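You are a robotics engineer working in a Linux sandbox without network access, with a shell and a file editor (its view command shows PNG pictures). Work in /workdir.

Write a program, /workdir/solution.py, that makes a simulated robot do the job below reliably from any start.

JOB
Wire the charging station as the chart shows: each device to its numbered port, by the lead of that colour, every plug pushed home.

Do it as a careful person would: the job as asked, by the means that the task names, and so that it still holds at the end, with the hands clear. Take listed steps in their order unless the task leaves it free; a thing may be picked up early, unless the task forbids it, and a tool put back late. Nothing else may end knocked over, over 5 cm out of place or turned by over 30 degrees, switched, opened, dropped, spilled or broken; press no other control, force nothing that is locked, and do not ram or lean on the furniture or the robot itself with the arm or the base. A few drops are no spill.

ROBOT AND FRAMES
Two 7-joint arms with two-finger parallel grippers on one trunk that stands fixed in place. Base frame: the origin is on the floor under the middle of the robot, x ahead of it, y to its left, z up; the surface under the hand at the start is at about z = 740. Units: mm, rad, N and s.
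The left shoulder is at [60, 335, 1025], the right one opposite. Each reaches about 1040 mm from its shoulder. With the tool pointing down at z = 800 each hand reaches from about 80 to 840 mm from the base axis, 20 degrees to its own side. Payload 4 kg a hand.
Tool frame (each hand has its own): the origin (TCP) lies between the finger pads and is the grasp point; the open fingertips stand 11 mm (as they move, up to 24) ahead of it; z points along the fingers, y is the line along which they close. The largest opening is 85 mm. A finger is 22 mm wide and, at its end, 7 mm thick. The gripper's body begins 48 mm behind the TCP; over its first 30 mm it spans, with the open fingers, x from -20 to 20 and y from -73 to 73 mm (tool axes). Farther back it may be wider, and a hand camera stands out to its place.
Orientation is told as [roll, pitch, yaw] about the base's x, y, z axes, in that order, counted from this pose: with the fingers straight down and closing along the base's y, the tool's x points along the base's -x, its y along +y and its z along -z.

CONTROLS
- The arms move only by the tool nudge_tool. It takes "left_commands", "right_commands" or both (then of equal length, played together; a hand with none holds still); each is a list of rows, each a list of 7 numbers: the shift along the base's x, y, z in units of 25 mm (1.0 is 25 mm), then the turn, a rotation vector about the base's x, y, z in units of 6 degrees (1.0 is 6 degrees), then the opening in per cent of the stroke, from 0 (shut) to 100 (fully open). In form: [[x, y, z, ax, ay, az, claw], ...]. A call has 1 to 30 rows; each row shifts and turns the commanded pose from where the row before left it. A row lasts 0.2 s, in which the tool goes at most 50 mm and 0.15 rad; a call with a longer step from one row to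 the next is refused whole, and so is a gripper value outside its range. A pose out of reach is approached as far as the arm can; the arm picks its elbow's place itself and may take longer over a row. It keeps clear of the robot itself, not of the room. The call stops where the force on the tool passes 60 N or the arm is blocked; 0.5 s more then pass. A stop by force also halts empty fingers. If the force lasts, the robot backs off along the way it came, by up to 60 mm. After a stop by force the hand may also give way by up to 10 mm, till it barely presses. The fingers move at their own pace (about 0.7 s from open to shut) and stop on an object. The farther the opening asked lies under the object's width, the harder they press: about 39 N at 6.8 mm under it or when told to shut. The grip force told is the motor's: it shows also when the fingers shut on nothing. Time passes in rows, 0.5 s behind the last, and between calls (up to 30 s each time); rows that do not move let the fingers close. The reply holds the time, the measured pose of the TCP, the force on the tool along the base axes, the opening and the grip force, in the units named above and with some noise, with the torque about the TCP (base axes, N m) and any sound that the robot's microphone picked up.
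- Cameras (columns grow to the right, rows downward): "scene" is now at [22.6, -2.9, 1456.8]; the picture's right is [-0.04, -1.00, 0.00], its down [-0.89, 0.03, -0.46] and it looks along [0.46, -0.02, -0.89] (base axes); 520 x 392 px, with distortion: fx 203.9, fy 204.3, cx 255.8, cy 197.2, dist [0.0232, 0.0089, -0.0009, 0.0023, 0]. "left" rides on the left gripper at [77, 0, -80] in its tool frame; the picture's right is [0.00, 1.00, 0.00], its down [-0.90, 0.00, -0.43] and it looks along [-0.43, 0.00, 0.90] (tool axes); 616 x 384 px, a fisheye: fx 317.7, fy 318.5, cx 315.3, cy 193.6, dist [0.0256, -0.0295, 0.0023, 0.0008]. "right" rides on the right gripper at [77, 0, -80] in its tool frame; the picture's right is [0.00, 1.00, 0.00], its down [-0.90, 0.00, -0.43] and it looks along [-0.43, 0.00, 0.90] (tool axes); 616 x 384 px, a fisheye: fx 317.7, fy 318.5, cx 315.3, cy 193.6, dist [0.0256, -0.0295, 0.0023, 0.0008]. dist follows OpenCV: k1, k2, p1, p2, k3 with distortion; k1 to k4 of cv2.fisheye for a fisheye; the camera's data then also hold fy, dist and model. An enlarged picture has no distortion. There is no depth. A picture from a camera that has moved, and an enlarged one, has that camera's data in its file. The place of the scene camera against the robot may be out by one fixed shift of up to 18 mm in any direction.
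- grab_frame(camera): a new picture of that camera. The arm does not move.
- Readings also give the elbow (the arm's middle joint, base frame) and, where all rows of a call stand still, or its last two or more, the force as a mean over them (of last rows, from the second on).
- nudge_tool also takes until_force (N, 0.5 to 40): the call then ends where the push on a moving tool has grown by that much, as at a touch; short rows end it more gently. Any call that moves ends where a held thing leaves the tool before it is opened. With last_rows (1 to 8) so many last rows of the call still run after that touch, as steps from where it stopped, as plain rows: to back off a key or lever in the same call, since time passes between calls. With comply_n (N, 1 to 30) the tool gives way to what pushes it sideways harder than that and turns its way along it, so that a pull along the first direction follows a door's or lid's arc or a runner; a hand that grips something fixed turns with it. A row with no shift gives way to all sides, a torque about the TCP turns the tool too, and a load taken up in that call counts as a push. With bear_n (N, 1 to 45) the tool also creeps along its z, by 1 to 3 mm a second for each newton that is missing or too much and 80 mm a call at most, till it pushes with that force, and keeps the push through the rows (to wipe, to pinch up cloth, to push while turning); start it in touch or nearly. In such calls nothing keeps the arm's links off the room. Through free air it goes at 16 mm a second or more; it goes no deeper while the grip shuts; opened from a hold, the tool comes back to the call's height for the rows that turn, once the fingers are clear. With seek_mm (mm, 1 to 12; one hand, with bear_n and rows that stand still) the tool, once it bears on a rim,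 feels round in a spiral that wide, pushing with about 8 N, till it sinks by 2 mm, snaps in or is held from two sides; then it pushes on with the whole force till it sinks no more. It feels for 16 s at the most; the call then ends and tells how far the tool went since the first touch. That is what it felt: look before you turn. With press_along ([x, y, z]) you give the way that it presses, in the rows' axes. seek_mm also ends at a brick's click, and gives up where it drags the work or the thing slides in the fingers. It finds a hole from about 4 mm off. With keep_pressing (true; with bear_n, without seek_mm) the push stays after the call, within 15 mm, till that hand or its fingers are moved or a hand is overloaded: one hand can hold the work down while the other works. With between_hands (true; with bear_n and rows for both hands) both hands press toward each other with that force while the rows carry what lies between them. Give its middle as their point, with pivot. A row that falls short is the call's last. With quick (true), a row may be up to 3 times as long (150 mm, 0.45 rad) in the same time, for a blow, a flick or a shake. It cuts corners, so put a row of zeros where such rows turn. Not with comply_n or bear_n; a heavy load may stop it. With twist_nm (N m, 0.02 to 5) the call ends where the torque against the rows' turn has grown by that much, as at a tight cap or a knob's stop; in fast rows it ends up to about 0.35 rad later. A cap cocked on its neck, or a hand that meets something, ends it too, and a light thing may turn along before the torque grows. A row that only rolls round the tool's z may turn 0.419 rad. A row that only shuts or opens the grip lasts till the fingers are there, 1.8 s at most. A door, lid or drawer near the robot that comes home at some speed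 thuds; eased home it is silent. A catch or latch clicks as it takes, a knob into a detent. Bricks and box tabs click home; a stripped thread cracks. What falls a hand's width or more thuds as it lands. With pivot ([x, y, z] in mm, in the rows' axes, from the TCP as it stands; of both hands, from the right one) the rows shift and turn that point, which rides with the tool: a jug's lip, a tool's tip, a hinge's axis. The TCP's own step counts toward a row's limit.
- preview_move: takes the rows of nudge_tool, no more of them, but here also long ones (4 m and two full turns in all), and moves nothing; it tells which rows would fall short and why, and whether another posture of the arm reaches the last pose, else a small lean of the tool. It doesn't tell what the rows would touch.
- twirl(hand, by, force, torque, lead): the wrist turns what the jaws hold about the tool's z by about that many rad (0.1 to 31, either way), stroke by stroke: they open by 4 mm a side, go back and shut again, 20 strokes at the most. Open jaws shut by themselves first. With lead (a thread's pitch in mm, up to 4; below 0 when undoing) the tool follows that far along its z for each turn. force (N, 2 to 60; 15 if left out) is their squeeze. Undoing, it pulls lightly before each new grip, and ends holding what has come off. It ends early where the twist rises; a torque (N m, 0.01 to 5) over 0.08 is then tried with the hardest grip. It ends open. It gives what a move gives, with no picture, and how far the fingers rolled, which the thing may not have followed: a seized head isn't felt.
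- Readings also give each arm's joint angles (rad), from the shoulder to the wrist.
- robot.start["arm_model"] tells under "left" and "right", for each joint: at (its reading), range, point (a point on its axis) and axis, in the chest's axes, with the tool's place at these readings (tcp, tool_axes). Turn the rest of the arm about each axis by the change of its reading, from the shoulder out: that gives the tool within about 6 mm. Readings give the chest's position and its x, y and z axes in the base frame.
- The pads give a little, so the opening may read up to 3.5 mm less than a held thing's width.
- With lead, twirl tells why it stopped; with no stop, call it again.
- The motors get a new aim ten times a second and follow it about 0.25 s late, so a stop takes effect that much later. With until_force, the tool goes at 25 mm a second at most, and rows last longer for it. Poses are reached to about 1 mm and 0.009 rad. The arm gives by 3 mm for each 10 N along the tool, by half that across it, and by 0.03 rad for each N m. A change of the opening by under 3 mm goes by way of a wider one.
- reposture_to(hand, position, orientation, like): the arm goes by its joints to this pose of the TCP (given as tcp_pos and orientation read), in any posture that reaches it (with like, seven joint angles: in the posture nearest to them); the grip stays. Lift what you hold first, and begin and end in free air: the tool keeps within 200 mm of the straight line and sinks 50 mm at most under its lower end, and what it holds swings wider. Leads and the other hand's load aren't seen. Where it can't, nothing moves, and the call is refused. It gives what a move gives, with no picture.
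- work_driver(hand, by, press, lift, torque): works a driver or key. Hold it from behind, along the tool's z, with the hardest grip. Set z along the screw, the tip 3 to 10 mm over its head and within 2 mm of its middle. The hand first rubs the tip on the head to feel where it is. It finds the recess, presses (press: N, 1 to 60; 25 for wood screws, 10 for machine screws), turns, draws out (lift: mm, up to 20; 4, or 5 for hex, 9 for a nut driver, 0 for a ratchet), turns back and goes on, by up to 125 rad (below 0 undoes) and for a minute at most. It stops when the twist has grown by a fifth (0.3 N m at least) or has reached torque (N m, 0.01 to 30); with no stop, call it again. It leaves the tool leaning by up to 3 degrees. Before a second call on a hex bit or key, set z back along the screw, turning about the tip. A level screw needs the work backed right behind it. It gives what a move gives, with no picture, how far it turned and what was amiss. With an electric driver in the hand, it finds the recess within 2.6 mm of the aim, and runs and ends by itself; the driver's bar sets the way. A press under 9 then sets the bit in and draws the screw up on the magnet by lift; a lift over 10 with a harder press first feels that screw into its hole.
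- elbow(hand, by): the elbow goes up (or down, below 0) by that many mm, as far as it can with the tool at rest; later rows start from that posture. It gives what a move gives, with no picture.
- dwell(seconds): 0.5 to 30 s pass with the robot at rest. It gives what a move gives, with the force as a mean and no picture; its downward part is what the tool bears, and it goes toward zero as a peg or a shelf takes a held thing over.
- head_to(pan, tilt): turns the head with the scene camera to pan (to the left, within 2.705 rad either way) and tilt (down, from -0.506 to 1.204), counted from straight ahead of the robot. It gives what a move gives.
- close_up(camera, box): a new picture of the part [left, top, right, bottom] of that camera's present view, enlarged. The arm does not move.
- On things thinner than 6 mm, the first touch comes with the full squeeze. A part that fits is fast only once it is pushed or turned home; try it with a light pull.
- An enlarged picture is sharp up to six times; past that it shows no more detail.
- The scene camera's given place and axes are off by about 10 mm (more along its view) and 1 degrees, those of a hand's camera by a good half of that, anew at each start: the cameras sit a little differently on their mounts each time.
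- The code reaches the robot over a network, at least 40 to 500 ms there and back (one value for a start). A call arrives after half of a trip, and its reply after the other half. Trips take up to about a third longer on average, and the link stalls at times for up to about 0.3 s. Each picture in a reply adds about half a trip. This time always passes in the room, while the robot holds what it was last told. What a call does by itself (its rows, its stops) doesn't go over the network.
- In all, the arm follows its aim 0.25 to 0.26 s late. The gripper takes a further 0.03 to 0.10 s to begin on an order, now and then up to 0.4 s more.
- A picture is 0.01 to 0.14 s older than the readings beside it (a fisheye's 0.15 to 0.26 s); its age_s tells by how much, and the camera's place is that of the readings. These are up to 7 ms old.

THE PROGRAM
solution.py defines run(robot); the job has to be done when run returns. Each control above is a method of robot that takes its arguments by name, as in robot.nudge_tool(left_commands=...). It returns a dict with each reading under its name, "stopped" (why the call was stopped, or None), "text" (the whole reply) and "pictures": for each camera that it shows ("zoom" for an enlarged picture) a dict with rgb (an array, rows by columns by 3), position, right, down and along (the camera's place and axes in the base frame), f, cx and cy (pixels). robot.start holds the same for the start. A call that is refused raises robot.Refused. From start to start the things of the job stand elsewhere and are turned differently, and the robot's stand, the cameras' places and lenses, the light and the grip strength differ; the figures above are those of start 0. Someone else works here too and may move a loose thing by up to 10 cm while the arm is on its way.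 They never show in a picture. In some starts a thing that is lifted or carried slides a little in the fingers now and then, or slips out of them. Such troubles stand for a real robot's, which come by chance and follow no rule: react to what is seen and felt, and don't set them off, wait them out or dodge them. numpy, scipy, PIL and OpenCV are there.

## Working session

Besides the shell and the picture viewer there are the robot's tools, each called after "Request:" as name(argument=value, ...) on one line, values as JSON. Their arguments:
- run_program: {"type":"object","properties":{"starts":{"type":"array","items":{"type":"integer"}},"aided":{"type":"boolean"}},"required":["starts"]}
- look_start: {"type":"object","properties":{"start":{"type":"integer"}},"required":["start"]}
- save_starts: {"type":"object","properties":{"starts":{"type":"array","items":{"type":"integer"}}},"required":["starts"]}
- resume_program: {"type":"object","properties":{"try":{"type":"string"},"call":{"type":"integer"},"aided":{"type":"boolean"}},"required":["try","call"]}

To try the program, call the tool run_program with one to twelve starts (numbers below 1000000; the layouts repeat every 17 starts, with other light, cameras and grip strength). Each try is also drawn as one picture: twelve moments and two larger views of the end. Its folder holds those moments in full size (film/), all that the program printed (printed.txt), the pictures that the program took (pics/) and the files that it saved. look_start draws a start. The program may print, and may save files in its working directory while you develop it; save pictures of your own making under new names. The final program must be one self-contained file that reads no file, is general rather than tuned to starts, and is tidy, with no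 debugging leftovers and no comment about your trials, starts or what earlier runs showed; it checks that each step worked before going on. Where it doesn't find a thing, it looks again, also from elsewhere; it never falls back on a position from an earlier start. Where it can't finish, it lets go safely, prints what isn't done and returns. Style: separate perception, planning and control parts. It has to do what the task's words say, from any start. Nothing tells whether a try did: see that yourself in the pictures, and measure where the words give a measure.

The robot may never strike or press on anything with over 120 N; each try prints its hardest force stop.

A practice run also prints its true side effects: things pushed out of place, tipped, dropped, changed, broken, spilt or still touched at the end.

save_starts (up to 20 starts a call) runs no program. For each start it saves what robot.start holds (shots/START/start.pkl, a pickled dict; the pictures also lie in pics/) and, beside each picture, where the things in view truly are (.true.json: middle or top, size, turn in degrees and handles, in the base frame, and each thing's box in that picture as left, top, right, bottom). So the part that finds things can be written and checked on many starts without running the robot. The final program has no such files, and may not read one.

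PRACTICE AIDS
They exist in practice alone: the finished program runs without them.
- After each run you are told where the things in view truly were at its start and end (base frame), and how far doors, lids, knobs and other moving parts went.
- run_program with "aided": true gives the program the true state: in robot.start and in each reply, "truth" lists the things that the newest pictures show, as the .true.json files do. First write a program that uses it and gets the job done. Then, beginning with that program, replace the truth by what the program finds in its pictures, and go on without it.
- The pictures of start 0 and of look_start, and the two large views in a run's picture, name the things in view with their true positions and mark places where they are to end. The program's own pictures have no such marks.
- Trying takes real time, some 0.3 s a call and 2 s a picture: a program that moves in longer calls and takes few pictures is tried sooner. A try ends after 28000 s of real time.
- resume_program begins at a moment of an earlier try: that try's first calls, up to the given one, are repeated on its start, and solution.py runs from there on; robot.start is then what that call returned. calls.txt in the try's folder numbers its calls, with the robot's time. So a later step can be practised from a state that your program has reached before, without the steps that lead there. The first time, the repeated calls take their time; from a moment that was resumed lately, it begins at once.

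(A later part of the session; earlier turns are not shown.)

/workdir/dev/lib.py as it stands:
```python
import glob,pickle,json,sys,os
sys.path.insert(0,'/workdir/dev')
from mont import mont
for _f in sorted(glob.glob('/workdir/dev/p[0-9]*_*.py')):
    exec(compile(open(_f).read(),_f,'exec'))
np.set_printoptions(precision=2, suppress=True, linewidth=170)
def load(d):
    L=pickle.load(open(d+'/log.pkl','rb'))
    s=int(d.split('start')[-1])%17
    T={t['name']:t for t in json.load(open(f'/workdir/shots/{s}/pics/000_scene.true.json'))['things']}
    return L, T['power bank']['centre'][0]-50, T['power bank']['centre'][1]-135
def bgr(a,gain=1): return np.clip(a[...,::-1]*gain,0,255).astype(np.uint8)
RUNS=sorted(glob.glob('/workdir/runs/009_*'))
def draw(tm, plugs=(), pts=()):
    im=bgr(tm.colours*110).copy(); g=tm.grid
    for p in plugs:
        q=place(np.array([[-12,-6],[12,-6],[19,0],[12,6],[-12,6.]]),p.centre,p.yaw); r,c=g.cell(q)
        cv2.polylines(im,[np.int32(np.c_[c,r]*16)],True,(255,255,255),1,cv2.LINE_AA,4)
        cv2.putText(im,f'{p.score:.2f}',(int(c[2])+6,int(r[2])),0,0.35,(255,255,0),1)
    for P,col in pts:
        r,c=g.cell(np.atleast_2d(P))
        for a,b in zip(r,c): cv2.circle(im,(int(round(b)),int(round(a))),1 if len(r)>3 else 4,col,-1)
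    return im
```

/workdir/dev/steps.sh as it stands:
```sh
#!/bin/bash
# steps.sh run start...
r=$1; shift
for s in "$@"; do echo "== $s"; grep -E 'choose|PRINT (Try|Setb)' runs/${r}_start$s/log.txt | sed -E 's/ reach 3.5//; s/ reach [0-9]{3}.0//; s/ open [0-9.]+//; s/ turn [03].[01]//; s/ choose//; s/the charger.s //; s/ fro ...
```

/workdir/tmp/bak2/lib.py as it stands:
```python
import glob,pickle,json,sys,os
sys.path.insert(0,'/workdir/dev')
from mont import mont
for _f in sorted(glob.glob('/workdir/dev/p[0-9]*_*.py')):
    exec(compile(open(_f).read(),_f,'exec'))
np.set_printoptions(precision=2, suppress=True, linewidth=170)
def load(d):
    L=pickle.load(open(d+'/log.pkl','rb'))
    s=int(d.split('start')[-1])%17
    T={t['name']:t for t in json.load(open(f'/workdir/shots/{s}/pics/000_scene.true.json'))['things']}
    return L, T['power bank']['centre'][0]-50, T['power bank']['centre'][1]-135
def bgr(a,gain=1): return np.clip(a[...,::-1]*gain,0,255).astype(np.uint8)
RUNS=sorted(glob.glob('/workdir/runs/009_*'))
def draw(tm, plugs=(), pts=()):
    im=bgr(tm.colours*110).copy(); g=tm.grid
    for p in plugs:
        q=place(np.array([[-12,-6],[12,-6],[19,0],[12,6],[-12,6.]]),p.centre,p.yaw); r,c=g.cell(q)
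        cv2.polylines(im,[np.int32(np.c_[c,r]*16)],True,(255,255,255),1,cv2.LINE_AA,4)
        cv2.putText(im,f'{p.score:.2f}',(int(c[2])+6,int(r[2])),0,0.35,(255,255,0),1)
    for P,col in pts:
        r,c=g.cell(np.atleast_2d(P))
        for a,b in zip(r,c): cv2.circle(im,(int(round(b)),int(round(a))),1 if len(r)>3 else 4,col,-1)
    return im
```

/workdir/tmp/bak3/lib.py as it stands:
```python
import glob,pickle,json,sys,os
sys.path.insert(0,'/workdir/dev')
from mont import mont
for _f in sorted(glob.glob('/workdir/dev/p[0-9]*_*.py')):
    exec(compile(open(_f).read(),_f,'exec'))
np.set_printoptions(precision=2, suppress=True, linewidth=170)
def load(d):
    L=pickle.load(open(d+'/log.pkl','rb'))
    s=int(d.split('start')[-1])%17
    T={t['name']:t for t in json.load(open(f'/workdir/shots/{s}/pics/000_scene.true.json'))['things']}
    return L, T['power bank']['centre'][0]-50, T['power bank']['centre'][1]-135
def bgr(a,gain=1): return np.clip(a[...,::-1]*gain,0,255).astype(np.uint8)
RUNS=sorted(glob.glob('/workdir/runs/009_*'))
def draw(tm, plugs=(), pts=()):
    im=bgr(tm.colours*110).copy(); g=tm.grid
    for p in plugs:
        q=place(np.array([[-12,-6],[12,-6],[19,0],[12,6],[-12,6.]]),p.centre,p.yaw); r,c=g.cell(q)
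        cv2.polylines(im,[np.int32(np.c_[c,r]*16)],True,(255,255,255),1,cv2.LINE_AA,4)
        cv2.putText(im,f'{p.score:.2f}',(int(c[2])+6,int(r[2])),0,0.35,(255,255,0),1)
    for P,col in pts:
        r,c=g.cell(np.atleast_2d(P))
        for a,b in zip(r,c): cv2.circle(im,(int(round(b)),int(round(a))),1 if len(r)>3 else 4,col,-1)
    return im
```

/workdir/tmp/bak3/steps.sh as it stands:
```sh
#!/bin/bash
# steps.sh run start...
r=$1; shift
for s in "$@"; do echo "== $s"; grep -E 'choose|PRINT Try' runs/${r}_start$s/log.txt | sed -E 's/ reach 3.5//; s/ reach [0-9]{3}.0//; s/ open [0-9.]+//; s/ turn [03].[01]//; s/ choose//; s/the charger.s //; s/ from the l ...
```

Request:
run_program(starts=[102,103,104,105,106,107,108,109,111,112,114,116], aided=true)

```text
start 102: the program ran to its end; ended at 916 s after 496 calls; force stops 0; side effects: none; picture: runs/032_start102/film.png
truly, at the start (base frame, mm): red lead middle [265.0, -112.0, 745.0]; red plug middle [348.0, -22.0, 744.0], turned -57.0 degrees; red plug middle [380.0, -76.0, 745.0], turned -58.0 degrees; blue lead middle [308.0, -244.0, 742.0]; blue plug middle [427.0, -261.0, 744.0], turned -112.0 degrees; blue plug middle [406.0, -313.0, 744.0], turned -112.0 degrees; yellow lead middle [325.0, 72.0, 742.0]; yellow plug middle [445.0, 73.0, 744.0], turned -103.0 degrees; yellow plug middle [433.0, 18.0, 744.0], turned -103.0 degrees; green lead middle [298.0, -110.0, 742.0]; green plug middle [417.0, -126.0, 744.0], turned -112.0 degrees; green plug middle [395.0, -179.0, 744.0], turned -109.0 degrees; pocket router middle [539.0, -295.0, 768.0], turned -90.0 degrees; travel speaker middle [533.0, -195.0, 775.0], turned -90.0 degrees; power bank middle [540.0, 75.0, 768.0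], turned -90.0 degrees; loan phone middle [562.0, 175.0, 768.0], turned -90.0 degrees
truly, at the end (base frame, mm): red lead middle [373.0, 67.0, 753.0]; red plug middle [478.0, 176.0, 768.0], turned -90.0 degrees; red plug middle [478.0, -42.0, 768.0], turned -90.0 degrees; blue lead middle [363.0, 30.0, 754.0]; blue plug middle [478.0, 75.0, 768.0], turned -90.0 degrees; blue plug middle [478.0, -5.0, 768.0], turned -90.0 degrees; yellow lead middle [363.0, -151.0, 754.0]; yellow plug middle [478.0, -113.0, 768.0], turned -90.0 degrees; yellow plug middle [478.0, -194.0, 768.0], turned -90.0 degrees; green lead middle [374.0, -185.0, 753.0]; green plug middle [478.0, -77.0, 768.0], turned -90.0 degrees; green plug middle [478.0, -294.0, 768.0], turned -90.0 degrees; scrap tray middle [285.0, -530.0, 755.0], turned -90.0 degrees; wide rocker middle [332.0, 532.0, 744.0], turned -94.0 degrees; switch module middle [246.0, 554.0, 752.0], turned -86.0 degrees; switch module middle [246.0, 501.0, 752.0], turned -93.0 degrees
All eight plugs are home.

start 103: the program ran to its end; ended at 809 s after 458 calls; force stops 0; side effects: none; picture: runs/032_start103/film.png
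truly, at the start (base frame, mm): red lead middle [312.0, -17.0, 742.0]; red plug middle [411.0, 45.0, 744.0], turned -73.0 degrees; red plug middle [436.0, -5.0, 744.0], turned -75.0 degrees; blue lead middle [373.0, -288.0, 742.0]; blue plug middle [482.0, -238.0, 744.0], turned -79.0 degrees; blue plug middle [493.0, -293.0, 744.0], turned -79.0 degrees; yellow lead middle [379.0, 158.0, 742.0]; yellow plug middle [488.0, 207.0, 744.0], turned -79.0 degrees; yellow plug middle [499.0, 152.0, 744.0], turned -79.0 degrees; green lead middle [300.0, -34.0, 745.0]; green plug middle [431.0, -49.0, 744.0], turned -100.0 degrees; green plug middle [383.0, -102.0, 744.0], turned -105.0 degrees; power bank middle [590.0, 125.0, 768.0], turned -90.0 degrees; loan phone middle [612.0, 225.0, 768.0], turned -90.0 degrees; travel speaker middle [583.0, -145.0, 775.0], turned -90.0 degrees; pocket router middle [589.0, -245.0, 768.0], turned -90.0 degrees
truly, at the end (base frame, mm): red lead middle [424.0, 116.0, 754.0]; red plug middle [528.0, 225.0, 768.0], turned -90.0 degrees; red plug middle [528.0, 8.0, 768.0], turned -90.0 degrees; blue lead middle [413.0, 78.0, 755.0]; blue plug middle [528.0, 124.0, 768.0], turned -90.0 degrees; blue plug middle [528.0, 44.0, 768.0], turned -90.0 degrees; yellow lead middle [413.0, -101.0, 755.0]; yellow plug middle [528.0, -64.0, 768.0], turned -90.0 degrees; yellow plug middle [528.0, -145.0, 768.0], turned -90.0 degrees; green lead middle [424.0, -137.0, 754.0]; green plug middle [528.0, -28.0, 768.0], turned -89.0 degrees; green plug middle [528.0, -245.0, 768.0], turned -90.0 degrees; switch module middle [296.0, 551.0, 752.0], turned -93.0 degrees; switch module middle [296.0, 604.0, 752.0], turned -86.0 degrees; scrap tray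 middle [335.0, -480.0, 755.0], turned -90.0 degrees; earpiece speaker middle [350.0, -610.0, 749.0], turned -90.0 degrees
All eight plugs are home.

start 104: the program ran to its end; ended at 1021 s after 538 calls; force stops 0; side effects: none; picture: runs/032_start104/film.png
truly, at the start (base frame, mm): red lead middle [431.0, 156.0, 742.0]; red plug middle [548.0, 184.0, 744.0], turned -90.0 degrees; red plug middle [547.0, 128.0, 744.0], turned -90.0 degrees; blue lead middle [371.0, -118.0, 742.0]; blue plug middle [489.0, -95.0, 744.0], turned -92.0 degrees; blue plug middle [487.0, -151.0, 744.0], turned -92.0 degrees; yellow lead middle [451.0, 256.0, 742.0]; yellow plug middle [564.0, 295.0, 744.0], turned -84.0 degrees; yellow plug middle [570.0, 240.0, 744.0], turned -84.0 degrees; green lead middle [467.0, -16.0, 742.0]; green plug middle [575.0, 37.0, 744.0], turned -77.0 degrees; green plug middle [587.0, -17.0, 744.0], turned -77.0 degrees; cover frame middle [430.0, 460.0, 747.0], turned -92.0 degrees; cover frame middle [560.0, 460.0, 747.0], turned -87.0 degrees; travel speaker middle [683.0, -95.0, 775.0], turned -90.0 degrees; loan phone middle [712.0, 275.0, 768.0], turned -90.0 degrees
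truly, at the end (base frame, mm): red lead middle [523.0, 166.0, 754.0]; red plug middle [628.0, 275.0, 768.0], turned -90.0 degrees; red plug middle [628.0, 58.0, 768.0], turned -90.0 degrees; blue lead middle [513.0, 130.0, 755.0]; blue plug middle [628.0, 175.0, 768.0], turned -90.0 degrees; blue plug middle [628.0, 94.0, 768.0], turned -90.0 degrees; yellow lead middle [513.0, -59.0, 755.0]; yellow plug middle [628.0, -13.0, 768.0], turned -90.0 degrees; yellow plug middle [628.0, -94.0, 768.0], turned -90.0 degrees; green lead middle [524.0, -85.0, 754.0]; green plug middle [628.0, 22.0, 768.0], turned -90.0 degrees; green plug middle [628.0, -194.0, 768.0], turned -90.0 degrees; switch module middle [396.0, 601.0, 752.0], turned -93.0 degrees; switch module middle [396.0, 654.0, 752.0], turned -86.0 degrees; earpiece speaker middle [450.0, -560.0, 749.0], turned -90.0 degrees; cover frame middle [430.0, 460.0, 747.0], turned -92.0 degrees
All eight plugs are home.

start 105: the program ran to its end; ended at 978 s after 632 calls; force stops 0; side effects: none; picture: runs/032_start105/film.png
truly, at the start (base frame, mm): red lead middle [360.0, -22.0, 742.0]; red plug middle [477.0, 4.0, 744.0], turned -91.0 degrees; red plug middle [476.0, -52.0, 744.0], turned -91.0 degrees; blue lead middle [323.0, -348.0, 742.0]; blue plug middle [419.0, -276.0, 744.0], turned -67.0 degrees; blue plug middle [441.0, -328.0, 744.0], turned -67.0 degrees; yellow lead middle [375.0, 75.0, 742.0]; yellow plug middle [479.0, 134.0, 744.0], turned -74.0 degrees; yellow plug middle [495.0, 80.0, 744.0], turned -74.0 degrees; green lead middle [352.0, -191.0, 742.0]; green plug middle [445.0, -115.0, 744.0], turned -64.0 degrees; green plug middle [469.0, -165.0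, 744.0], turned -64.0 degrees; loan phone middle [612.0, 125.0, 768.0], turned -90.0 degrees; power bank middle [590.0, 25.0, 768.0], turned -90.0 degrees; pocket router middle [589.0, -345.0, 768.0], turned -90.0 degrees; travel speaker middle [583.0, -245.0, 775.0], turned -90.0 degrees
truly, at the end (base frame, mm): red lead middle [423.0, 16.0, 754.0]; red plug middle [528.0, 124.0, 768.0], turned -90.0 degrees; red plug middle [528.0, -92.0, 768.0], turned -90.0 degrees; blue lead middle [413.0, -22.0, 755.0]; blue plug middle [528.0, 24.0, 768.0], turned -90.0 degrees; blue plug middle [528.0, -56.0, 768.0], turned -90.0 degrees; yellow lead middle [413.0, -203.0, 755.0]; yellow plug middle [528.0, -164.0, 768.0], turned -90.0 degrees; yellow plug middle [528.0, -245.0, 768.0], turned -90.0 degrees; green lead middle [424.0, -236.0, 754.0]; green plug middle [528.0, -128.0, 768.0], turned -90.0 degrees; green plug middle [528.0, -344.0, 768.0], turned -90.0 degrees; switch module middle [296.0, 557.0, 752.0], turned -92.0 degrees; switch module middle [296.0, 504.0, 752.0], turned -86.0 degrees; scrap tray middle [335.0, -580.0, 755.0], turned -90.0 degrees; switch module middle [296.0, 610.0, 752.0], turned -85.0 degrees
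All eight plugs are home.

start 106: the program ran to its end; ended at 1680 s after 908 calls; force stops 0; side effects: none; picture: runs/032_start106/film.png
truly, at the start (base frame, mm): red lead middle [354.0, 105.0, 744.0]; red plug middle [473.0, 70.0, 745.0], turned -120.0 degrees; red plug middle [436.0, 20.0, 744.0], turned -117.0 degrees; blue lead middle [363.0, -182.0, 742.0]; blue plug middle [483.0, -187.0, 744.0], turned -106.0 degrees; blue plug middle [468.0, -241.0, 744.0], turned -106.0 degrees; yellow lead middle [360.0, 102.0, 744.0]; yellow plug middle [454.0, 174.0, 744.0], turned -69.0 degrees; yellow plug middle [481.0, 122.0, 744.0], turned -66.0 degrees; green lead middle [375.0, -28.0, 742.0]; green plug middle [490.0, -61.0, 744.0], turned -120.0 degrees; green plug middle [462.0, -110.0, 744.0], turned -120.0 degrees; power bank middle [590.0, 125.0, 768.0], turned -90.0 degrees; loan phone middle [612.0, 225.0, 768.0], turned -90.0 degrees; travel speaker middle [583.0, -145.0, 775.0], turned -90.0 degrees; cover frame middle [460.0, 410.0, 747.0], turned -87.0 degrees
truly, at the end (base frame, mm): red lead middle [383.0, 86.0, 750.0]; red plug middle [528.0, 8.0, 768.0], turned 90.0 degrees; red plug middle [427.0, 201.0, 747.0], turned 76.0 degrees; blue lead middle [413.0, 86.0, 753.0]; blue plug middle [528.0, 125.0, 767.0], turned -90.0 degrees; blue plug middle [528.0, 44.0, 768.0], turned -90.0 degrees; yellow lead middle [413.0, -99.0, 756.0]; yellow plug middle [528.0, -145.0, 768.0], turned 90.0 degrees; yellow plug middle [528.0, -64.0, 768.0], turned 90.0 degrees; green lead middle [424.0, -137.0, 754.0]; green plug middle [528.0, -28.0, 768.0], turned -90.0 degrees; green plug middle [528.0, -245.0, 768.0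], turned -90.0 degrees; switch module middle [296.0, 551.0, 752.0], turned -93.0 degrees; scrap tray middle [335.0, -480.0, 755.0], turned -90.0 degrees; switch module middle [296.0, 604.0, 752.0], turned -86.0 degrees; earpiece speaker middle [350.0, -610.0, 749.0], turned -90.0 degrees
Not done: the red plug is not home in device 1 from the left.

start 107: the program ran to its end; ended at 757 s after 479 calls; force stops 0; side effects: none; picture: runs/032_start107/film.png
truly, at the start (base frame, mm): red lead middle [346.0, -40.0, 742.0]; red plug middle [435.0, 40.0, 744.0], turned -62.0 degrees; red plug middle [462.0, -9.0, 744.0], turned -62.0 degrees; blue lead middle [331.0, -278.0, 743.0]; blue plug middle [451.0, -268.0, 744.0], turned -92.0 degrees; blue plug middle [441.0, -319.0, 744.0], turned -100.0 degrees; yellow lead middle [263.0, 97.0, 742.0]; yellow plug middle [380.0, 69.0, 744.0], turned -117.0 degrees; yellow plug middle [354.0, 19.0, 744.0], turned -117.0 degrees; green lead middle [336.0, -205.0, 743.0]; green plug middle [443.0, -144.0, 744.0], turned -74.0 degrees; green plug middle [453.0, -200.0, 744.0], turned -73.0 degrees; power bank middle [590.0, 75.0, 768.0], turned -90.0 degrees; pocket router middle [589.0, -295.0, 768.0], turned -90.0 degrees; loan phone middle [612.0, 175.0, 768.0], turned -90.0 degrees; travel speaker middle [583.0, -195.0, 775.0], turned -90.0 degrees
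truly, at the end (base frame, mm): red lead middle [423.0, 66.0, 754.0]; red plug middle [528.0, 174.0, 768.0], turned -90.0 degrees; red plug middle [528.0, -41.0, 768.0], turned -90.0 degrees; blue lead middle [413.0, 33.0, 755.0]; blue plug middle [528.0, 74.0, 768.0], turned -90.0 degrees; blue plug middle [528.0, -6.0, 768.0], turned -90.0 degrees; yellow lead middle [413.0, -152.0, 754.0]; yellow plug middle [528.0, -113.0, 768.0], turned -90.0 degrees; yellow plug middle [528.0, -194.0, 768.0], turned -90.0 degrees; green lead middle [424.0, -185.0, 754.0]; green plug middle [528.0, -78.0, 768.0], turned -90.0 degrees; green plug middle [528.0, -294.0, 768.0], turned -90.0 degrees; switch module middle [296.0, 554.0, 752.0], turned -86.0 degrees; switch module middle [296.0, 501.0, 752.0], turned -93.0 degrees; scrap tray middle [335.0, -530.0, 755.0], turned -90.0 degrees; switch module middle [296.0, 607.0, 752.0], turned -92.0 degrees
All eight plugs are home.

start 108: the program ran to its end; ended at 904 s after 598 calls; force stops 0; side effects: none; picture: runs/032_start108/film.png
truly, at the start (base frame, mm): red lead middle [286.0, 31.0, 742.0]; red plug middle [390.0, 91.0, 744.0], turned -74.0 degrees; red plug middle [406.0, 37.0, 744.0], turned -74.0 degrees; blue lead middle [332.0, -299.0, 742.0]; blue plug middle [413.0, -211.0, 744.0], turned -56.0 degrees; blue plug middle [444.0, -257.0, 744.0], turned -56.0 degrees; yellow lead middle [327.0, 147.0, 742.0]; yellow plug middle [425.0, 216.0, 744.0], turned -68.0 degrees; yellow plug middle [446.0, 164.0, 744.0], turned -68.0 degrees; green lead middle [319.0, -172.0, 742.0]; green plug middle [424.0, -114.0, 744.0], turned -75.0 degrees; green plug middle [439.0, -168.0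, 744.0], turned -75.0 degrees; pocket router middle [539.0, -245.0, 768.0], turned -90.0 degrees; travel speaker middle [533.0, -145.0, 775.0], turned -90.0 degrees; loan phone middle [562.0, 225.0, 768.0], turned -90.0 degrees; power bank middle [540.0, 125.0, 768.0], turned -90.0 degrees
truly, at the end (base frame, mm): red lead middle [374.0, 116.0, 754.0]; red plug middle [478.0, 225.0, 768.0], turned -90.0 degrees; red plug middle [478.0, 8.0, 768.0], turned -90.0 degrees; blue lead middle [363.0, 87.0, 755.0]; blue plug middle [478.0, 125.0, 768.0], turned -90.0 degrees; blue plug middle [478.0, 44.0, 768.0], turned -90.0 degrees; yellow lead middle [363.0, -98.0, 755.0]; yellow plug middle [478.0, -63.0, 768.0], turned -90.0 degrees; yellow plug middle [478.0, -144.0, 768.0], turned -90.0 degrees; green lead middle [374.0, -135.0, 754.0]; green plug middle [478.0, -28.0, 768.0], turned -90.0 degrees; green plug middle [478.0, -244.0, 768.0], turned -90.0 degrees; wide rocker middle [332.0, 518.0, 744.0], turned -93.0 degrees; wide rocker middle [332.0, 582.0, 744.0], turned -94.0 degrees; switch module middle [246.0, 551.0, 752.0], turned -93.0 degrees; scrap tray middle [285.0, -480.0, 755.0], turned -90.0 degrees
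All eight plugs are home.

start 109: the program ran to its end; ended at 929 s after 634 calls; force stops 0; side effects: none; picture: runs/032_start109/film.png
truly, at the start (base frame, mm): red lead middle [310.0, 56.0, 742.0]; red plug middle [427.0, 86.0, 744.0], turned -89.0 degrees; red plug middle [428.0, 30.0, 744.0], turned -89.0 degrees; blue lead middle [258.0, -240.0, 742.0]; blue plug middle [347.0, -160.0, 744.0], turned -62.0 degrees; blue plug middle [374.0, -209.0, 744.0], turned -62.0 degrees; yellow lead middle [293.0, 259.0, 742.0]; yellow plug middle [411.0, 235.0, 744.0], turned -115.0 degrees; yellow plug middle [388.0, 184.0, 744.0], turned -115.0 degrees; green lead middle [311.0, -58.0, 742.0]; green plug middle [427.0, -86.0, 744.0], turned -117.0 degrees; green plug middle [402.0, -136.0, 744.0], turned -117.0 degrees; power bank middle [540.0, 125.0, 768.0], turned -90.0 degrees; travel speaker middle [533.0, -145.0, 775.0], turned -90.0 degrees; loan phone middle [562.0, 225.0, 768.0], turned -90.0 degrees; pocket router middle [539.0, -245.0, 768.0], turned -90.0 degrees
truly, at the end (base frame, mm): red lead middle [374.0, 116.0, 754.0]; red plug middle [478.0, 225.0, 768.0], turned -90.0 degrees; red plug middle [478.0, 8.0, 768.0], turned -90.0 degrees; blue lead middle [363.0, 89.0, 758.0]; blue plug middle [478.0, 44.0, 768.0], turned 90.0 degrees; blue plug middle [478.0, 125.0, 768.0], turned 90.0 degrees; yellow lead middle [363.0, -101.0, 755.0]; yellow plug middle [478.0, -64.0, 768.0], turned -90.0 degrees; yellow plug middle [478.0, -146.0, 768.0], turned -90.0 degrees; green lead middle [374.0, -136.0, 754.0]; green plug middle [478.0, -28.0, 768.0], turned -90.0 degrees; green plug middle [478.0, -245.0, 768.0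], turned -90.0 degrees; wide rocker middle [332.0, 518.0, 744.0], turned -93.0 degrees; wide rocker middle [332.0, 582.0, 744.0], turned -94.0 degrees; switch module middle [246.0, 551.0, 752.0], turned -93.0 degrees; earpiece speaker middle [300.0, -610.0, 749.0], turned -90.0 degrees
All eight plugs are home.

start 111: the program ran to its end; ended at 1594 s after 719 calls; force stops 0; side effects: none; picture: runs/032_start111/film.png
truly, at the start (base frame, mm): red lead middle [352.0, 45.0, 743.0]; red plug middle [448.0, 118.0, 744.0], turned -65.0 degrees; red plug middle [470.0, 65.0, 744.0], turned -66.0 degrees; blue lead middle [316.0, -141.0, 742.0]; blue plug middle [434.0, -162.0, 744.0], turned -114.0 degrees; blue plug middle [412.0, -213.0, 744.0], turned -114.0 degrees; yellow lead middle [386.0, 234.0, 742.0]; yellow plug middle [502.0, 267.0, 744.0], turned -87.0 degrees; yellow plug middle [504.0, 211.0, 744.0], turned -87.0 degrees; green lead middle [333.0, 33.0, 744.0]; green plug middle [451.0, 13.0, 745.0], turned -113.0 degrees; green plug middle [428.0, -39.0, 744.0], turned -113.0 degrees; pocket router middle [589.0, -245.0, 768.0], turned -90.0 degrees; travel speaker middle [583.0, -145.0, 775.0], turned -90.0 degrees; loan phone middle [612.0, 225.0, 768.0], turned -90.0 degrees; power bank middle [590.0, 125.0, 768.0], turned -90.0 degrees
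truly, at the end (base frame, mm): red lead middle [426.0, 120.0, 756.0]; red plug middle [528.0, 224.0, 768.0], turned -90.0 degrees; red plug middle [528.0, 8.0, 768.0], turned -90.0 degrees; blue lead middle [420.0, 107.0, 756.0]; blue plug middle [528.0, 44.0, 768.0], turned -90.0 degrees; blue plug middle [528.0, 125.0, 768.0], turned -90.0 degrees; yellow lead middle [414.0, -111.0, 753.0]; yellow plug middle [528.0, -63.0, 768.0], turned -90.0 degrees; yellow plug middle [528.0, -145.0, 768.0], turned -90.0 degrees; green lead middle [424.0, -134.0, 756.0]; green plug middle [528.0, -28.0, 768.0], turned -90.0 degrees; green plug middle [528.0, -244.0, 768.0], turned -90.0 degrees; switch module middle [296.0, 551.0, 752.0], turned -93.0 degrees; scrap tray middle [335.0, -480.0, 755.0], turned -90.0 degrees; switch module middle [296.0, 604.0, 752.0], turned -86.0 degrees; earpiece speaker middle [350.0, -610.0, 749.0], turned -90.0 degrees
All eight plugs are home.

start 112: the program ran to its end; ended at 1192 s after 617 calls; force stops 0; side effects: none; picture: runs/032_start112/film.png
truly, at the start (base frame, mm): red lead middle [363.0, 62.0, 743.0]; red plug middle [471.0, 12.0, 744.0], turned -127.0 degrees; red plug middle [439.0, -31.0, 744.0], turned -128.0 degrees; blue lead middle [281.0, -210.0, 742.0]; blue plug middle [395.0, -247.0, 744.0], turned -122.0 degrees; blue plug middle [366.0, -295.0, 744.0], turned -122.0 degrees; yellow lead middle [366.0, 111.0, 743.0]; yellow plug middle [482.0, 116.0, 744.0], turned -97.0 degrees; yellow plug middle [481.0, 79.0, 744.0], turned -99.0 degrees; green lead middle [376.0, -99.0, 742.0]; green plug middle [491.0, -65.0, 744.0], turned -87.0 degrees; green plug middle [493.0,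 -121.0, 744.0], turned -87.0 degrees; pocket router middle [589.0, -345.0, 768.0], turned -90.0 degrees; travel speaker middle [583.0, -245.0, 775.0], turned -90.0 degrees; power bank middle [590.0, 25.0, 768.0], turned -90.0 degrees; scrap tray middle [335.0, -580.0, 755.0], turned -90.0 degrees
truly, at the end (base frame, mm): red lead middle [424.0, 12.0, 755.0]; red plug middle [528.0, 126.0, 768.0], turned -90.0 degrees; red plug middle [528.0, -92.0, 768.0], turned -90.0 degrees; blue lead middle [413.0, -19.0, 756.0]; blue plug middle [528.0, 26.0, 768.0], turned -90.0 degrees; blue plug middle [528.0, -56.0, 768.0], turned -90.0 degrees; yellow lead middle [413.0, -203.0, 754.0]; yellow plug middle [528.0, -164.0, 768.0], turned -90.0 degrees; yellow plug middle [528.0, -244.0, 768.0], turned -90.0 degrees; green lead middle [424.0, -236.0, 753.0]; green plug middle [528.0, -128.0, 768.0], turned -90.0 degrees; green plug middle [528.0, -345.0, 768.0], turned -90.0 degrees; scrap tray middle [335.0, -580.0, 755.0], turned -90.0 degrees; switch module middle [296.0, 557.0, 752.0], turned -92.0 degrees; switch module middle [296.0, 504.0, 752.0], turned -86.0 degrees; switch module middle [296.0, 610.0, 752.0], turned -85.0 degrees
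All eight plugs are home.

start 114: the program ran to its end; ended at 1106 s after 625 calls; force stops 0; side effects: none; picture: runs/032_start114/film.png
truly, at the start (base frame, mm): red lead middle [358.0, 114.0, 743.0]; red plug middle [476.0, 117.0, 744.0], turned -101.0 degrees; red plug middle [468.0, 62.0, 744.0], turned -102.0 degrees; blue lead middle [302.0, -154.0, 742.0]; blue plug middle [422.0, -165.0, 744.0], turned -109.0 degrees; blue plug middle [404.0, -218.0, 744.0], turned -109.0 degrees; yellow lead middle [342.0, 188.0, 743.0]; yellow plug middle [449.0, 246.0, 744.0], turned -74.0 degrees; yellow plug middle [460.0, 193.0, 744.0], turned -78.0 degrees; green lead middle [385.0, -3.0, 742.0]; green plug middle [502.0, 22.0, 744.0], turned -91.0 degrees; green plug middle [501.0, -34.0, 744.0], turned -91.0 degrees; loan phone middle [612.0, 225.0, 768.0], turned -90.0 degrees; power bank middle [590.0, 125.0, 768.0], turned -90.0 degrees; cover frame middle [460.0, 410.0, 747.0], turned -87.0 degrees; socket module middle [575.0, 425.0, 754.0], turned -86.0 degrees
truly, at the end (base frame, mm): red lead middle [423.0, 115.0, 753.0]; red plug middle [528.0, 224.0, 768.0], turned -90.0 degrees; red plug middle [528.0, 8.0, 768.0], turned -90.0 degrees; blue lead middle [413.0, 88.0, 755.0]; blue plug middle [528.0, 124.0, 768.0], turned -90.0 degrees; blue plug middle [528.0, 44.0, 768.0], turned -90.0 degrees; yellow lead middle [413.0, -107.0, 754.0]; yellow plug middle [528.0, -64.0, 768.0], turned -90.0 degrees; yellow plug middle [528.0, -145.0, 768.0], turned -90.0 degrees; green lead middle [424.0, -136.0, 753.0]; green plug middle [528.0, -28.0, 768.0], turned -90.0 degrees; green plug middle [528.0, -244.0, 768.0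], turned -90.0 degrees; switch module middle [296.0, 551.0, 752.0], turned -93.0 degrees; switch module middle [296.0, 604.0, 752.0], turned -86.0 degrees; scrap tray middle [335.0, -480.0, 755.0], turned -90.0 degrees; earpiece speaker middle [350.0, -610.0, 749.0], turned -90.0 degrees
All eight plugs are home.

start 116: the program ran to its end; ended at 1698 s after 813 calls; force stops 0; side effects: none; picture: runs/032_start116/film.png
truly, at the start (base frame, mm): red lead middle [413.0, -76.0, 742.0]; red plug middle [514.0, -11.0, 744.0], turned -71.0 degrees; red plug middle [532.0, -64.0, 744.0], turned -71.0 degrees; blue lead middle [438.0, -239.0, 743.0]; blue plug middle [553.0, -272.0, 744.0], turned -119.0 degrees; blue plug middle [525.0, -322.0, 744.0], turned -119.0 degrees; yellow lead middle [380.0, 77.0, 742.0]; yellow plug middle [500.0, 83.0, 744.0], turned -101.0 degrees; yellow plug middle [489.0, 28.0, 744.0], turned -101.0 degrees; green lead middle [414.0, -260.0, 744.0]; green plug middle [503.0, -178.0, 745.0], turned -62.0 degrees; green plug middle [528.0, -228.0, 745.0], turned -60.0 degrees; pocket router middle [639.0, -345.0, 768.0], turned -90.0 degrees; travel speaker middle [633.0, -245.0, 775.0], turned -90.0 degrees; scrap tray middle [385.0, -580.0, 755.0], turned -90.0 degrees; power bank middle [640.0, 25.0, 768.0], turned -90.0 degrees
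truly, at the end (base frame, mm): red lead middle [474.0, 19.0, 752.0]; red plug middle [578.0, 125.0, 768.0], turned -90.0 degrees; red plug middle [577.0, -91.0, 767.0], turned -91.0 degrees; blue lead middle [413.0, 78.0, 752.0]; blue plug middle [486.0, 5.0, 747.0], turned 121.0 degrees; blue plug middle [514.0, 72.0, 750.0], turned 60.0 degrees; yellow lead middle [495.0, -255.0, 769.0]; yellow plug middle [577.0, -165.0, 768.0], turned -84.0 degrees; yellow plug middle [578.0, -245.0, 768.0], turned -89.0 degrees; green lead middle [499.0, -306.0, 795.0]; green plug middle [578.0, -345.0, 768.0], turned -90.0 degrees; green plug middle [575.0, -256.0, 749.0], turned 49.0 degrees; switch module middle [346.0, 557.0, 752.0], turned -92.0 degrees; switch module middle [346.0, 504.0, 752.0], turned -86.0 degrees; switch module middle [346.0, 610.0, 752.0], turned -85.0 degrees; scrap tray middle [385.0, -580.0, 755.0], turned -90.0 degrees
Not done: the blue plug is not home in the charger's port 1; the blue plug is not home in device 2 from the left; the green plug is not home in the charger's port 3.
```

```bash
cd /workdir; sed -i 's/cut -c1-2000/cut -c1-3500/' dev/steps.sh; dev/steps.sh 032 106 116 111; cat dev/v_pick.py
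```

```text
== 106
63 R green [-52 -49] -> port 3;107 R green [ -78 -100] -> device 4;129 DROP [ 462 -146 819];129 !the held thing L the tool.;136 L blue [-260 -145] -> ([-287, 180], 0.45) LIFT;194 R green [ -69 -150] -> device 4;217 DROP [ 469 -196 819];217 !the held thing L the tool.;223 R green [ -58 -186] -> device 4;266 L yellow [-259 103] -> ([-279, -60], -0.3) LIFT;297 DROP [ 381 107 1046];301 !the yellow lead slipped out of the fingers.;308 R yellow [-230 -99] -> ([-271, -27], -0.45) LIFT;362 R yellow [-284 -41] -> ([-287, -155], 0.15) LIFT;414 R yellow [-98 -84] -> port 4;457 R yellow [ -83 -187] -> device 3;500 R blue [-293 181] -> ([-279, 236], -0.3) LIFT;556 L blue [-114 129] -> port 1;601 L blue [-73 221] -> device 2;644 L red [-265 171] -> ([-296, 132], 0.0) LIFT;694 L red [-180 45] -> port 2;742 L red [-80 -12] -> ([-296, 108], 0.15) LIFT;749 !there is no room for the fingers at the red lead.;756 L red [-92 -11] -> ([-296, 196], -0.3) LIFT;817 L red [-263 238] -> ([-296, 164], -0.15) LIFT;865 L red [-306 131] -> ([-296, 44], 0.45) LIFT;916 L red [-300 45] -> ([-295, 139], 0.0) LIFT;970 L red [-109 102] -> port 2;1015 L red [-141 179] -> device 1;1053 L red [-120 164] -> device 1;1092 L red [-110 215] -> device 1;1142 L red [-109 202] -> device 1;1179 L red [-113 212] -> device 1;1216 L red [-139 214] reach 35.0 -> ([-146, 209], 0.4);1248 L red [-115 195] -> device 1;1285 L red [-142 221] reach 35.0 -> ([-130, 217], 0.4);1319 L red [-102 180] -> device 1;1323 !there is no room for the fingers at the red lead.;1329 L red [-103 180] -> device 1;1334 !there is no room for the fingers at the red lead.;1340 L red [-127 200] reach 35.0 -> ([-138, 185], 0.4);1377 L red [-109 172] -> device 1;1415 L red [-138 194] reach 35.0 -> ([-146, 177], 0.4);1451 L red [-115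 156] -> device 1 CROWDED;1492 L red [-140 221] reach 35.0 -> ([-154, 217], 0.4);1524 L red [-120 204] -> device 1;1561 !reposture_to was refused: it found no way there; nothing moved.;1561 L red [-138 191] reach 35.0 -> ([-146, 177], 0.4);1608 L red [-139 168] reach 35.0 -> ([-146, 169], 0.4);1641 L red [-113 148] -> device 1 CROWDED;

== 116
76 R red [-60 45] -> port 2;126 L red [-76 101] -> device 1;153 DROP [514 20 819];153 !the held thing L the tool.;161 L red [-56 131] -> device 1;189 DROP [525 95 819];189 !the held thing L the tool.;197 L red [-55 206] -> device 1;247 R blue [-228 -96] -> ([-287, 68], -0.15) LIFT;280 DROP [ 454 -253 1036];285 !the blue lead slipped out of the fingers.;293 R green [-230 -228] -> ([-295, -116], 0.0) LIFT;348 R green [-299 -111] -> ([-296, -92], 0.0) LIFT;402 R green [ -99 -125] -> device 4;451 R green [-101 -44] -> port 3;499 L yellow [-295 210] -> ([-287, 68], -0.15) LIFT;556 R yellow [-289 67] -> ([-296, -83], -0.15) LIFT;612 R yellow [-300 -95] -> ([-279, -43], -0.3) LIFT;666 R yellow [-282 -47] -> ([-295, -148], 0.45) LIFT;721 R yellow [-135 -34] -> port 4;770 R yellow [-118 -138] reach 59.0 -> ([-153, -83], -0.35);807 R yellow [-100 -120] -> device 3;855 R blue [-112 -165] reach 35.0 -> ([-114, -161], -0.4);893 R blue [-118 -166] reach 35.0 -> ([-98, -169], -0.4);931 R blue [-168 -84] -> ([-69, 78], 0.4) CROWDED;973 R blue [ -86 -189] -> ([-157, -102], -0.39);1019 R blue [-80 -48] -> ([-279, 196], -0.3) LIFT;1025 !there is no room for the fingers at the blue lead.;1032 L blue [-92 -47] -> ([-287, 92], 0.15) LIFT;1143 R green [-55 42] -> ([-124, 50], -0.13) CROWDED;1162 !the fingers did not close on the green lead alone.;1171 R green [-105 22] -> ([-61, -31], 1.35);1180 !the green cable is not where it was seen.;1188 R green [-70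 31] -> ([-128, -8], 0.31) CROWDED;1226 R green [-96 -9] reach 36.0 -> ([-171, -129], -0.4) CROWDED;1249 !the R arm did not arrive: FORCE;1266 R green [-78 -37] reach 36.0 -> ([-163, -129], -0.4) CROWDED;1284 !the fingers did not close on the green lead alone.;1293 R green [-109 -29] reach 36.0 -> ([-131, -49], -0.4) CROWDED;1310 !the fingers did not close on the green lead alone.;1319 R green [-90 -3] -> device 4 CROWDED;1325 !the green plug is not where it was seen.;1332 R blue [-322 61] -> ([-271, 28], 0.45) LIFT;1388 R blue [-265 22] -> ([-279, 60], 0.3) LIFT;1444 L blue [-287 68] -> ([-287, 164], -0.15) LIFT;1500 L blue [-169 189] reach 59.0 -> ([-164, 154], -0.06);1506 !there is no room for the fingers at the blue lead.;1514 R blue [-148 100] -> port 1 CROWDED;1559 R green [-74 5] -> ([-68, 75], -2.26);1565 !there is no room for the fingers at the green lead.;1573 R green [-69 -45] reach 59.0 -> ([-152, -136], -0.4) CROWDED;1612 R green [-103 -103] -> device 4;1661 R green [ -55 -157] reach 68.0 -> ([-89, -218], 1.06) CROWDED;1667 !the green cable is not where it was seen.;1674 R green [ -63 -183] -> ([-73, -253], 1.42) CROWDED;1679 !the green cable is not where it was seen.;1686 R green [ -66 -211] -> ([-72, -281], 1.49) CROWDED;1691 !the green cable is not where it was seen.;

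== 111
81 L green [-286 63] -> ([-287, -36], -0.15) LIFT;145 R green [-292 -42] -> ([-279, -204], 0.3) LIFT;179 DROP [336 -61 985];183 !the green lead slipped out of the fingers.;192 L red [-246 42] -> ([-296, 124], -0.0) LIFT;254 L red [-247 139] -> ([-296, 100], 0.15) LIFT;314 L red [-283 94] -> ([-296, 68], 0.3) LIFT;374 L red [-288 63] -> ([-296, 148], -0.15) LIFT;436 L red [-289 136] -> ([-296, 84], 0.15) LIFT;498 L red [-286 75] -> ([-296, 132], -0.0) LIFT;558 L red [-84 87] -> port 2;614 L red [-62 107] -> device 1;669 R blue [-274 -142] -> ([-296, 156], -0.45) LIFT;732 L yellow [-240 236] -> ([-296, -124], 0.15) LIFT;796 R yellow [-100 -146] -> device 3;822 DROP [ 465 -148 819];822 !the held thing L the tool.;831 R yellow [ -77 -132] -> device 3;857 DROP [ 468 -144 819];857 !the held thing L the tool.;866 R yellow [-282 -138] -> ([-296, -148], 0.3) LIFT;925 R yellow [ -94 -133] -> device 3;975 R yellow [-123 -27] -> port 4;1029 R green [-216 -10] -> port 3;1085 R green [-253 -92] reach 35.0 -> ([-210, -169], -0.4);1125 R green [-182 -200] -> device 4;1177 L blue [-114 46] -> device 2 CROWDED;1184 !the blue plug is not where it was seen.;1191 L blue [-114 46] -> device 2 CROWDED;1198 !the blue plug is not where it was seen.;1206 L blue [-175 65] reach 67.0 -> ([-242, 84], -0.28);1245 L blue [-157 46] -> port 1;1291 L blue [-164 65] -> device 2;1345 L blue [-100 -14] -> port 1;

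# v_pick.py scale cols run:t0:t1 ... : surveys of several runs
import sys; sys.path.insert(0,'/workdir/dev')
from lib import *
from v_sv import surveys,picture
ims=[];lab=[]
for a in sys.argv[3:]:
    d,t0,t1=a.split(':'); d=glob.glob(f'/workdir/runs/{d.replace("/","_start")}')[0]
    for e,st,views,ch in surveys(d,float(t0),float(t1)):
        ims.append(picture(Survey(st,views),views,ch)[20:380,60:840]); lab.append(f"{d.split('start')[-1]} {e['t']:.0f}")
mont(ims,int(sys.argv[2]),'/workdir/tmp/a.png',lab,float(sys.argv[1]))
```

```bash
cd /workdir; python3 dev/v_pick.py 0.62 3 032/106:640:760 032/106:960:1220 032/116:290:300 032/116:850:1200; sed -n '/^1015\./,/^1145\./p' runs/032_start106/log.txt | grep -v preview | cut -c1-130 | grep -E 'w (8|9|1[0-4])\.|measure|line_up|choose|check' | head -60
```

```text
1015.0 choose left red [-141  179] reach 3.5 open 24.0 -> device 1 from the left turn 0.0
1019.9 check_grip [-0.24  0.14  0.  ] -0.03 open 24.0
1028.5    #542 l [397.3, 169.4, 765.0] [0.004, 0.0, -0.962] F [-0.2, -0.4, -0.4] w 8.0  
1036.0    #544 l [420.3, 227.5, 770.9] [0.002, -0.002, 0.4] F [0.2, -0.2, -0.2] w 8.0 5.0 
1038.4    #546 l [415.5, 243.2, 786.0] [-0.801, -0.004, 0.398] F [-0.1, 0.0, 0.1] w 8.0  
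1039.5    #547 l [415.5, 243.4, 774.4] [-0.799, -0.002, 0.398] F [0.4, -0.7, 0.3] w 8.0 3 
1042.0    #548 l [416.1, 242.2, 763.6] [-0.801, -0.002, 0.396] F [0.7, -0.1, -0.1] w 8.0 3 stopped in row 9 (left hand): FORCE
1042.7    #549 l [415.3, 242.3, 766.8] [-0.799, -0.002, 0.398] F [-0.6, -0.6, -0.7] w 8.0  
1053.9 choose left red [-120  164] reach 3.5 open 24.0 -> device 1 from the left turn 0.0
1058.2 check_grip [-0.82  0.91  0.  ] -0.02 open 24.0
1066.5    #565 l [417.6, 156.0, 765.1] [0.002, -0.003, -0.995] F [-0.6, -0.1, -0.4] w 8.0  
1074.3    #567 l [422.5, 227.9, 774.1] [0.0, -0.002, 0.4] F [-0.2, -0.4, -0.2] w 8.0 5.0 
1077.3    #569 l [428.2, 214.6, 785.0] [0.798, 0.002, 0.403] F [0.2, 0.4, 0.0] w 8.0  
1078.4    #570 l [428.5, 214.1, 773.4] [0.798, 0.002, 0.403] F [0.1, -0.1, 0.2] w 8.0 3 
1080.9    #571 l [428.5, 214.0, 763.5] [0.798, 0.002, 0.403] F [-0.1, -0.4, -0.1] w 8.0 3 stopped in row 10 (left hand): FORCE
1081.7    #572 l [428.5, 214.0, 767.0] [0.798, 0.002, 0.403] F [0.2, -0.2, 0.3] w 8.0  
1092.9 choose left red [-110  215] reach 3.5 open 24.0 -> device 1 from the left turn 0.0
1097.7 check_grip [-1.73  0.5   0.  ] -0.00 open 24.0
1105.9    #588 l [426.7, 206.8, 765.3] [0.0, -0.002, -0.278] F [0.9, -0.3, -0.2] w 8.2  
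1112.1    #590 l [421.9, 228.3, 773.0] [0.004, -0.002, 0.396] F [-0.1, 0.3, 0.4] w 8.2 5.0 
1114.4    #592 l [416.1, 242.4, 785.1] [-0.798, 0.0, 0.4] F [-0.3, -0.1, -1.5] w 8.2  
1115.6    #593 l [415.7, 242.0, 773.7] [-0.799, 0.0, 0.398] F [0.1, 0.2, 0.7] w 8.2 3 
1118.0    #594 l [415.4, 242.5, 763.5] [-0.798, 0.0, 0.398] F [-0.8, 0.0, 0.8] w 8.2 3 stopped in row 9 (left hand): FORCE
1118.8    #595 l [415.6, 242.3, 767.3] [-0.798, 0.0, 0.398] F [-0.5, 0.2, 0.1] w 8.2  
1142.9 choose left red [-109  202] reach 3.5 open 24.0 -> device 1 from the left turn 0.0
1147.0 check_grip [-0.54  0.61  0.  ] -0.00 open 24.0
1155.3    #612 l [429.3, 194.0, 765.4] [0.004, 0.0, -0.333] F [-1.3, -0.2, -0.3] w 8.3  
1161.7    #614 l [421.0, 227.6, 774.3] [0.002, 0.0, 0.402] F [0.8, -0.2, 0.2] w 8.3 5.0 
1163.9    #616 l [427.3, 213.9, 786.6] [0.803, 0.002, 0.405] F [0.1, -0.3, -1.3] w 8.3  
1165.1    #617 l [427.3, 213.9, 775.4] [0.803, 0.002, 0.405] F [-0.2, -0.1, 0.3] w 8.3 3 
1167.7    #618 l [427.4, 214.4, 763.4] [0.801, 0.002, 0.405] F [0.5, 0.4, -0.2] w 8.3 3 stopped in row 10 (left hand): FORCE
1168.5    #619 l [426.5, 214.4, 767.1] [0.801, 0.002, 0.405] F [0.1, 0.4, -0.6] w 8.3  
1179.5 choose left red [-113  212] reach 3.5 open 24.0 -> device 1 from the left turn 0.0
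1184.3 check_grip [-1.26  0.35  0.  ] -0.00 open 24.0
1192.7    #635 l [424.6, 202.9, 765.5] [0.001, 0.002, -0.272] F [-0.6, 0.5, -0.5] w 8.2  
1198.9    #637 l [421.3, 228.5, 774.2] [-0.003, 0.002, 0.396] F [-0.1, 0.0, 0.0] w 8.2 5.0 
1201.3    #639 l [415.7, 242.3, 784.6] [-0.801, -0.003, 0.398] F [-0.6, -0.7, -0.5] w 8.2  
1202.5    #640 l [415.5, 242.6, 773.7] [-0.799, -0.002, 0.398] F [-0.3, -0.4, -0.1] w 8.2 3 
1204.9    #641 l [416.6, 242.5, 763.5] [-0.799, -0.002, 0.398] F [-0.1, 0.6, 1.7] w 8.2 3 stopped in row 9 (left hand): FORCE
1205.7    #642 l [416.1, 243.0, 767.8] [-0.799, -0.003, 0.398] F [0.2, 0.6, 0.4] w 8.2  
1216.3 choose left red [-139  214] reach 35.0 open 14.0 -> ([-146, 209], 0.4) turn 0.0
1220.5    #652 l [443.9, 190.9, 859.3] [-0.002, 0.002, -0.258] F [0.0, -0.8, 1.4] w 13.8  
1220.5 check_grip [-0.08 -0.57  0.  ] 0.00 open 22.0
1241.7    #662 l [393.7, 199.0, 764.3] [0.002, 0.0, 0.395] F [-0.2, 0.4, 0.7] w 14.9  
1243.3    #663 l [393.5, 198.9, 786.1] [0.002, -0.002, 0.396] F [-1.2, -0.2, 0.9] w 14.9 3 
1248.8 choose left red [-115  195] reach 3.5 open 24.0 -> device 1 from the left turn 0.0
1253.0 check_grip [-1.35  1.08  0.  ] -0.03 open 24.0
1261.7    #676 l [422.5, 187.5, 765.1] [0.0, 0.005, -0.318] F [0.0, -0.7, 0.5] w 8.0  
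1268.3    #678 l [421.6, 228.6, 771.6] [0.004, 0.004, 0.396] F [-0.1, -0.5, 0.7] w 8.0 5.0 
1270.5    #680 l [427.3, 213.7, 785.5] [0.803, 0.01, 0.401] F [-0.2, 0.2, -0.4] w 8.0  
1271.7    #681 l [426.5, 214.5, 773.3] [0.801, 0.01, 0.401] F [0.1, 0.4, -0.1] w 8.0 3 
1274.1    #682 l [427.1, 214.6, 763.5] [0.799, 0.01, 0.402] F [-0.8, 0.2, 0.3] w 8.0 3 stopped in row 9 (left hand): FORCE
1274.9    #683 l [427.3, 214.7, 767.6] [0.799, 0.01, 0.402] F [-0.2, 0.0, -0.4] w 8.0  
1285.6 choose left red [-142  221] reach 35.0 open 14.0 -> ([-130, 217], 0.4) turn 0.0
1289.7    #693 l [444.0, 204.0, 859.7] [0.005, -0.002, -0.201] F [-0.5, 0.9, -0.6] w 14.0  
1289.7 check_grip [0.04 0.44 0.  ] 0.00 open 22.0
1312.4    #703 l [408.8, 207.6, 764.3] [-0.002, -0.002, 0.4] F [0.3, 0.1, 1.3] w 14.5  
1314.0    #704 l [408.2, 207.8, 786.3] [-0.003, -0.002, 0.4] F [0.2, 0.6, -0.3] w 14.5 3 
1319.5 choose left red [-102  180] reach 3.5 open 24.0 -> device 1 from the left turn 0.0
1329.8 choose left red [-103  180] reach 3.5 open 24.0 -> device 1 from the left turn 0.0
```

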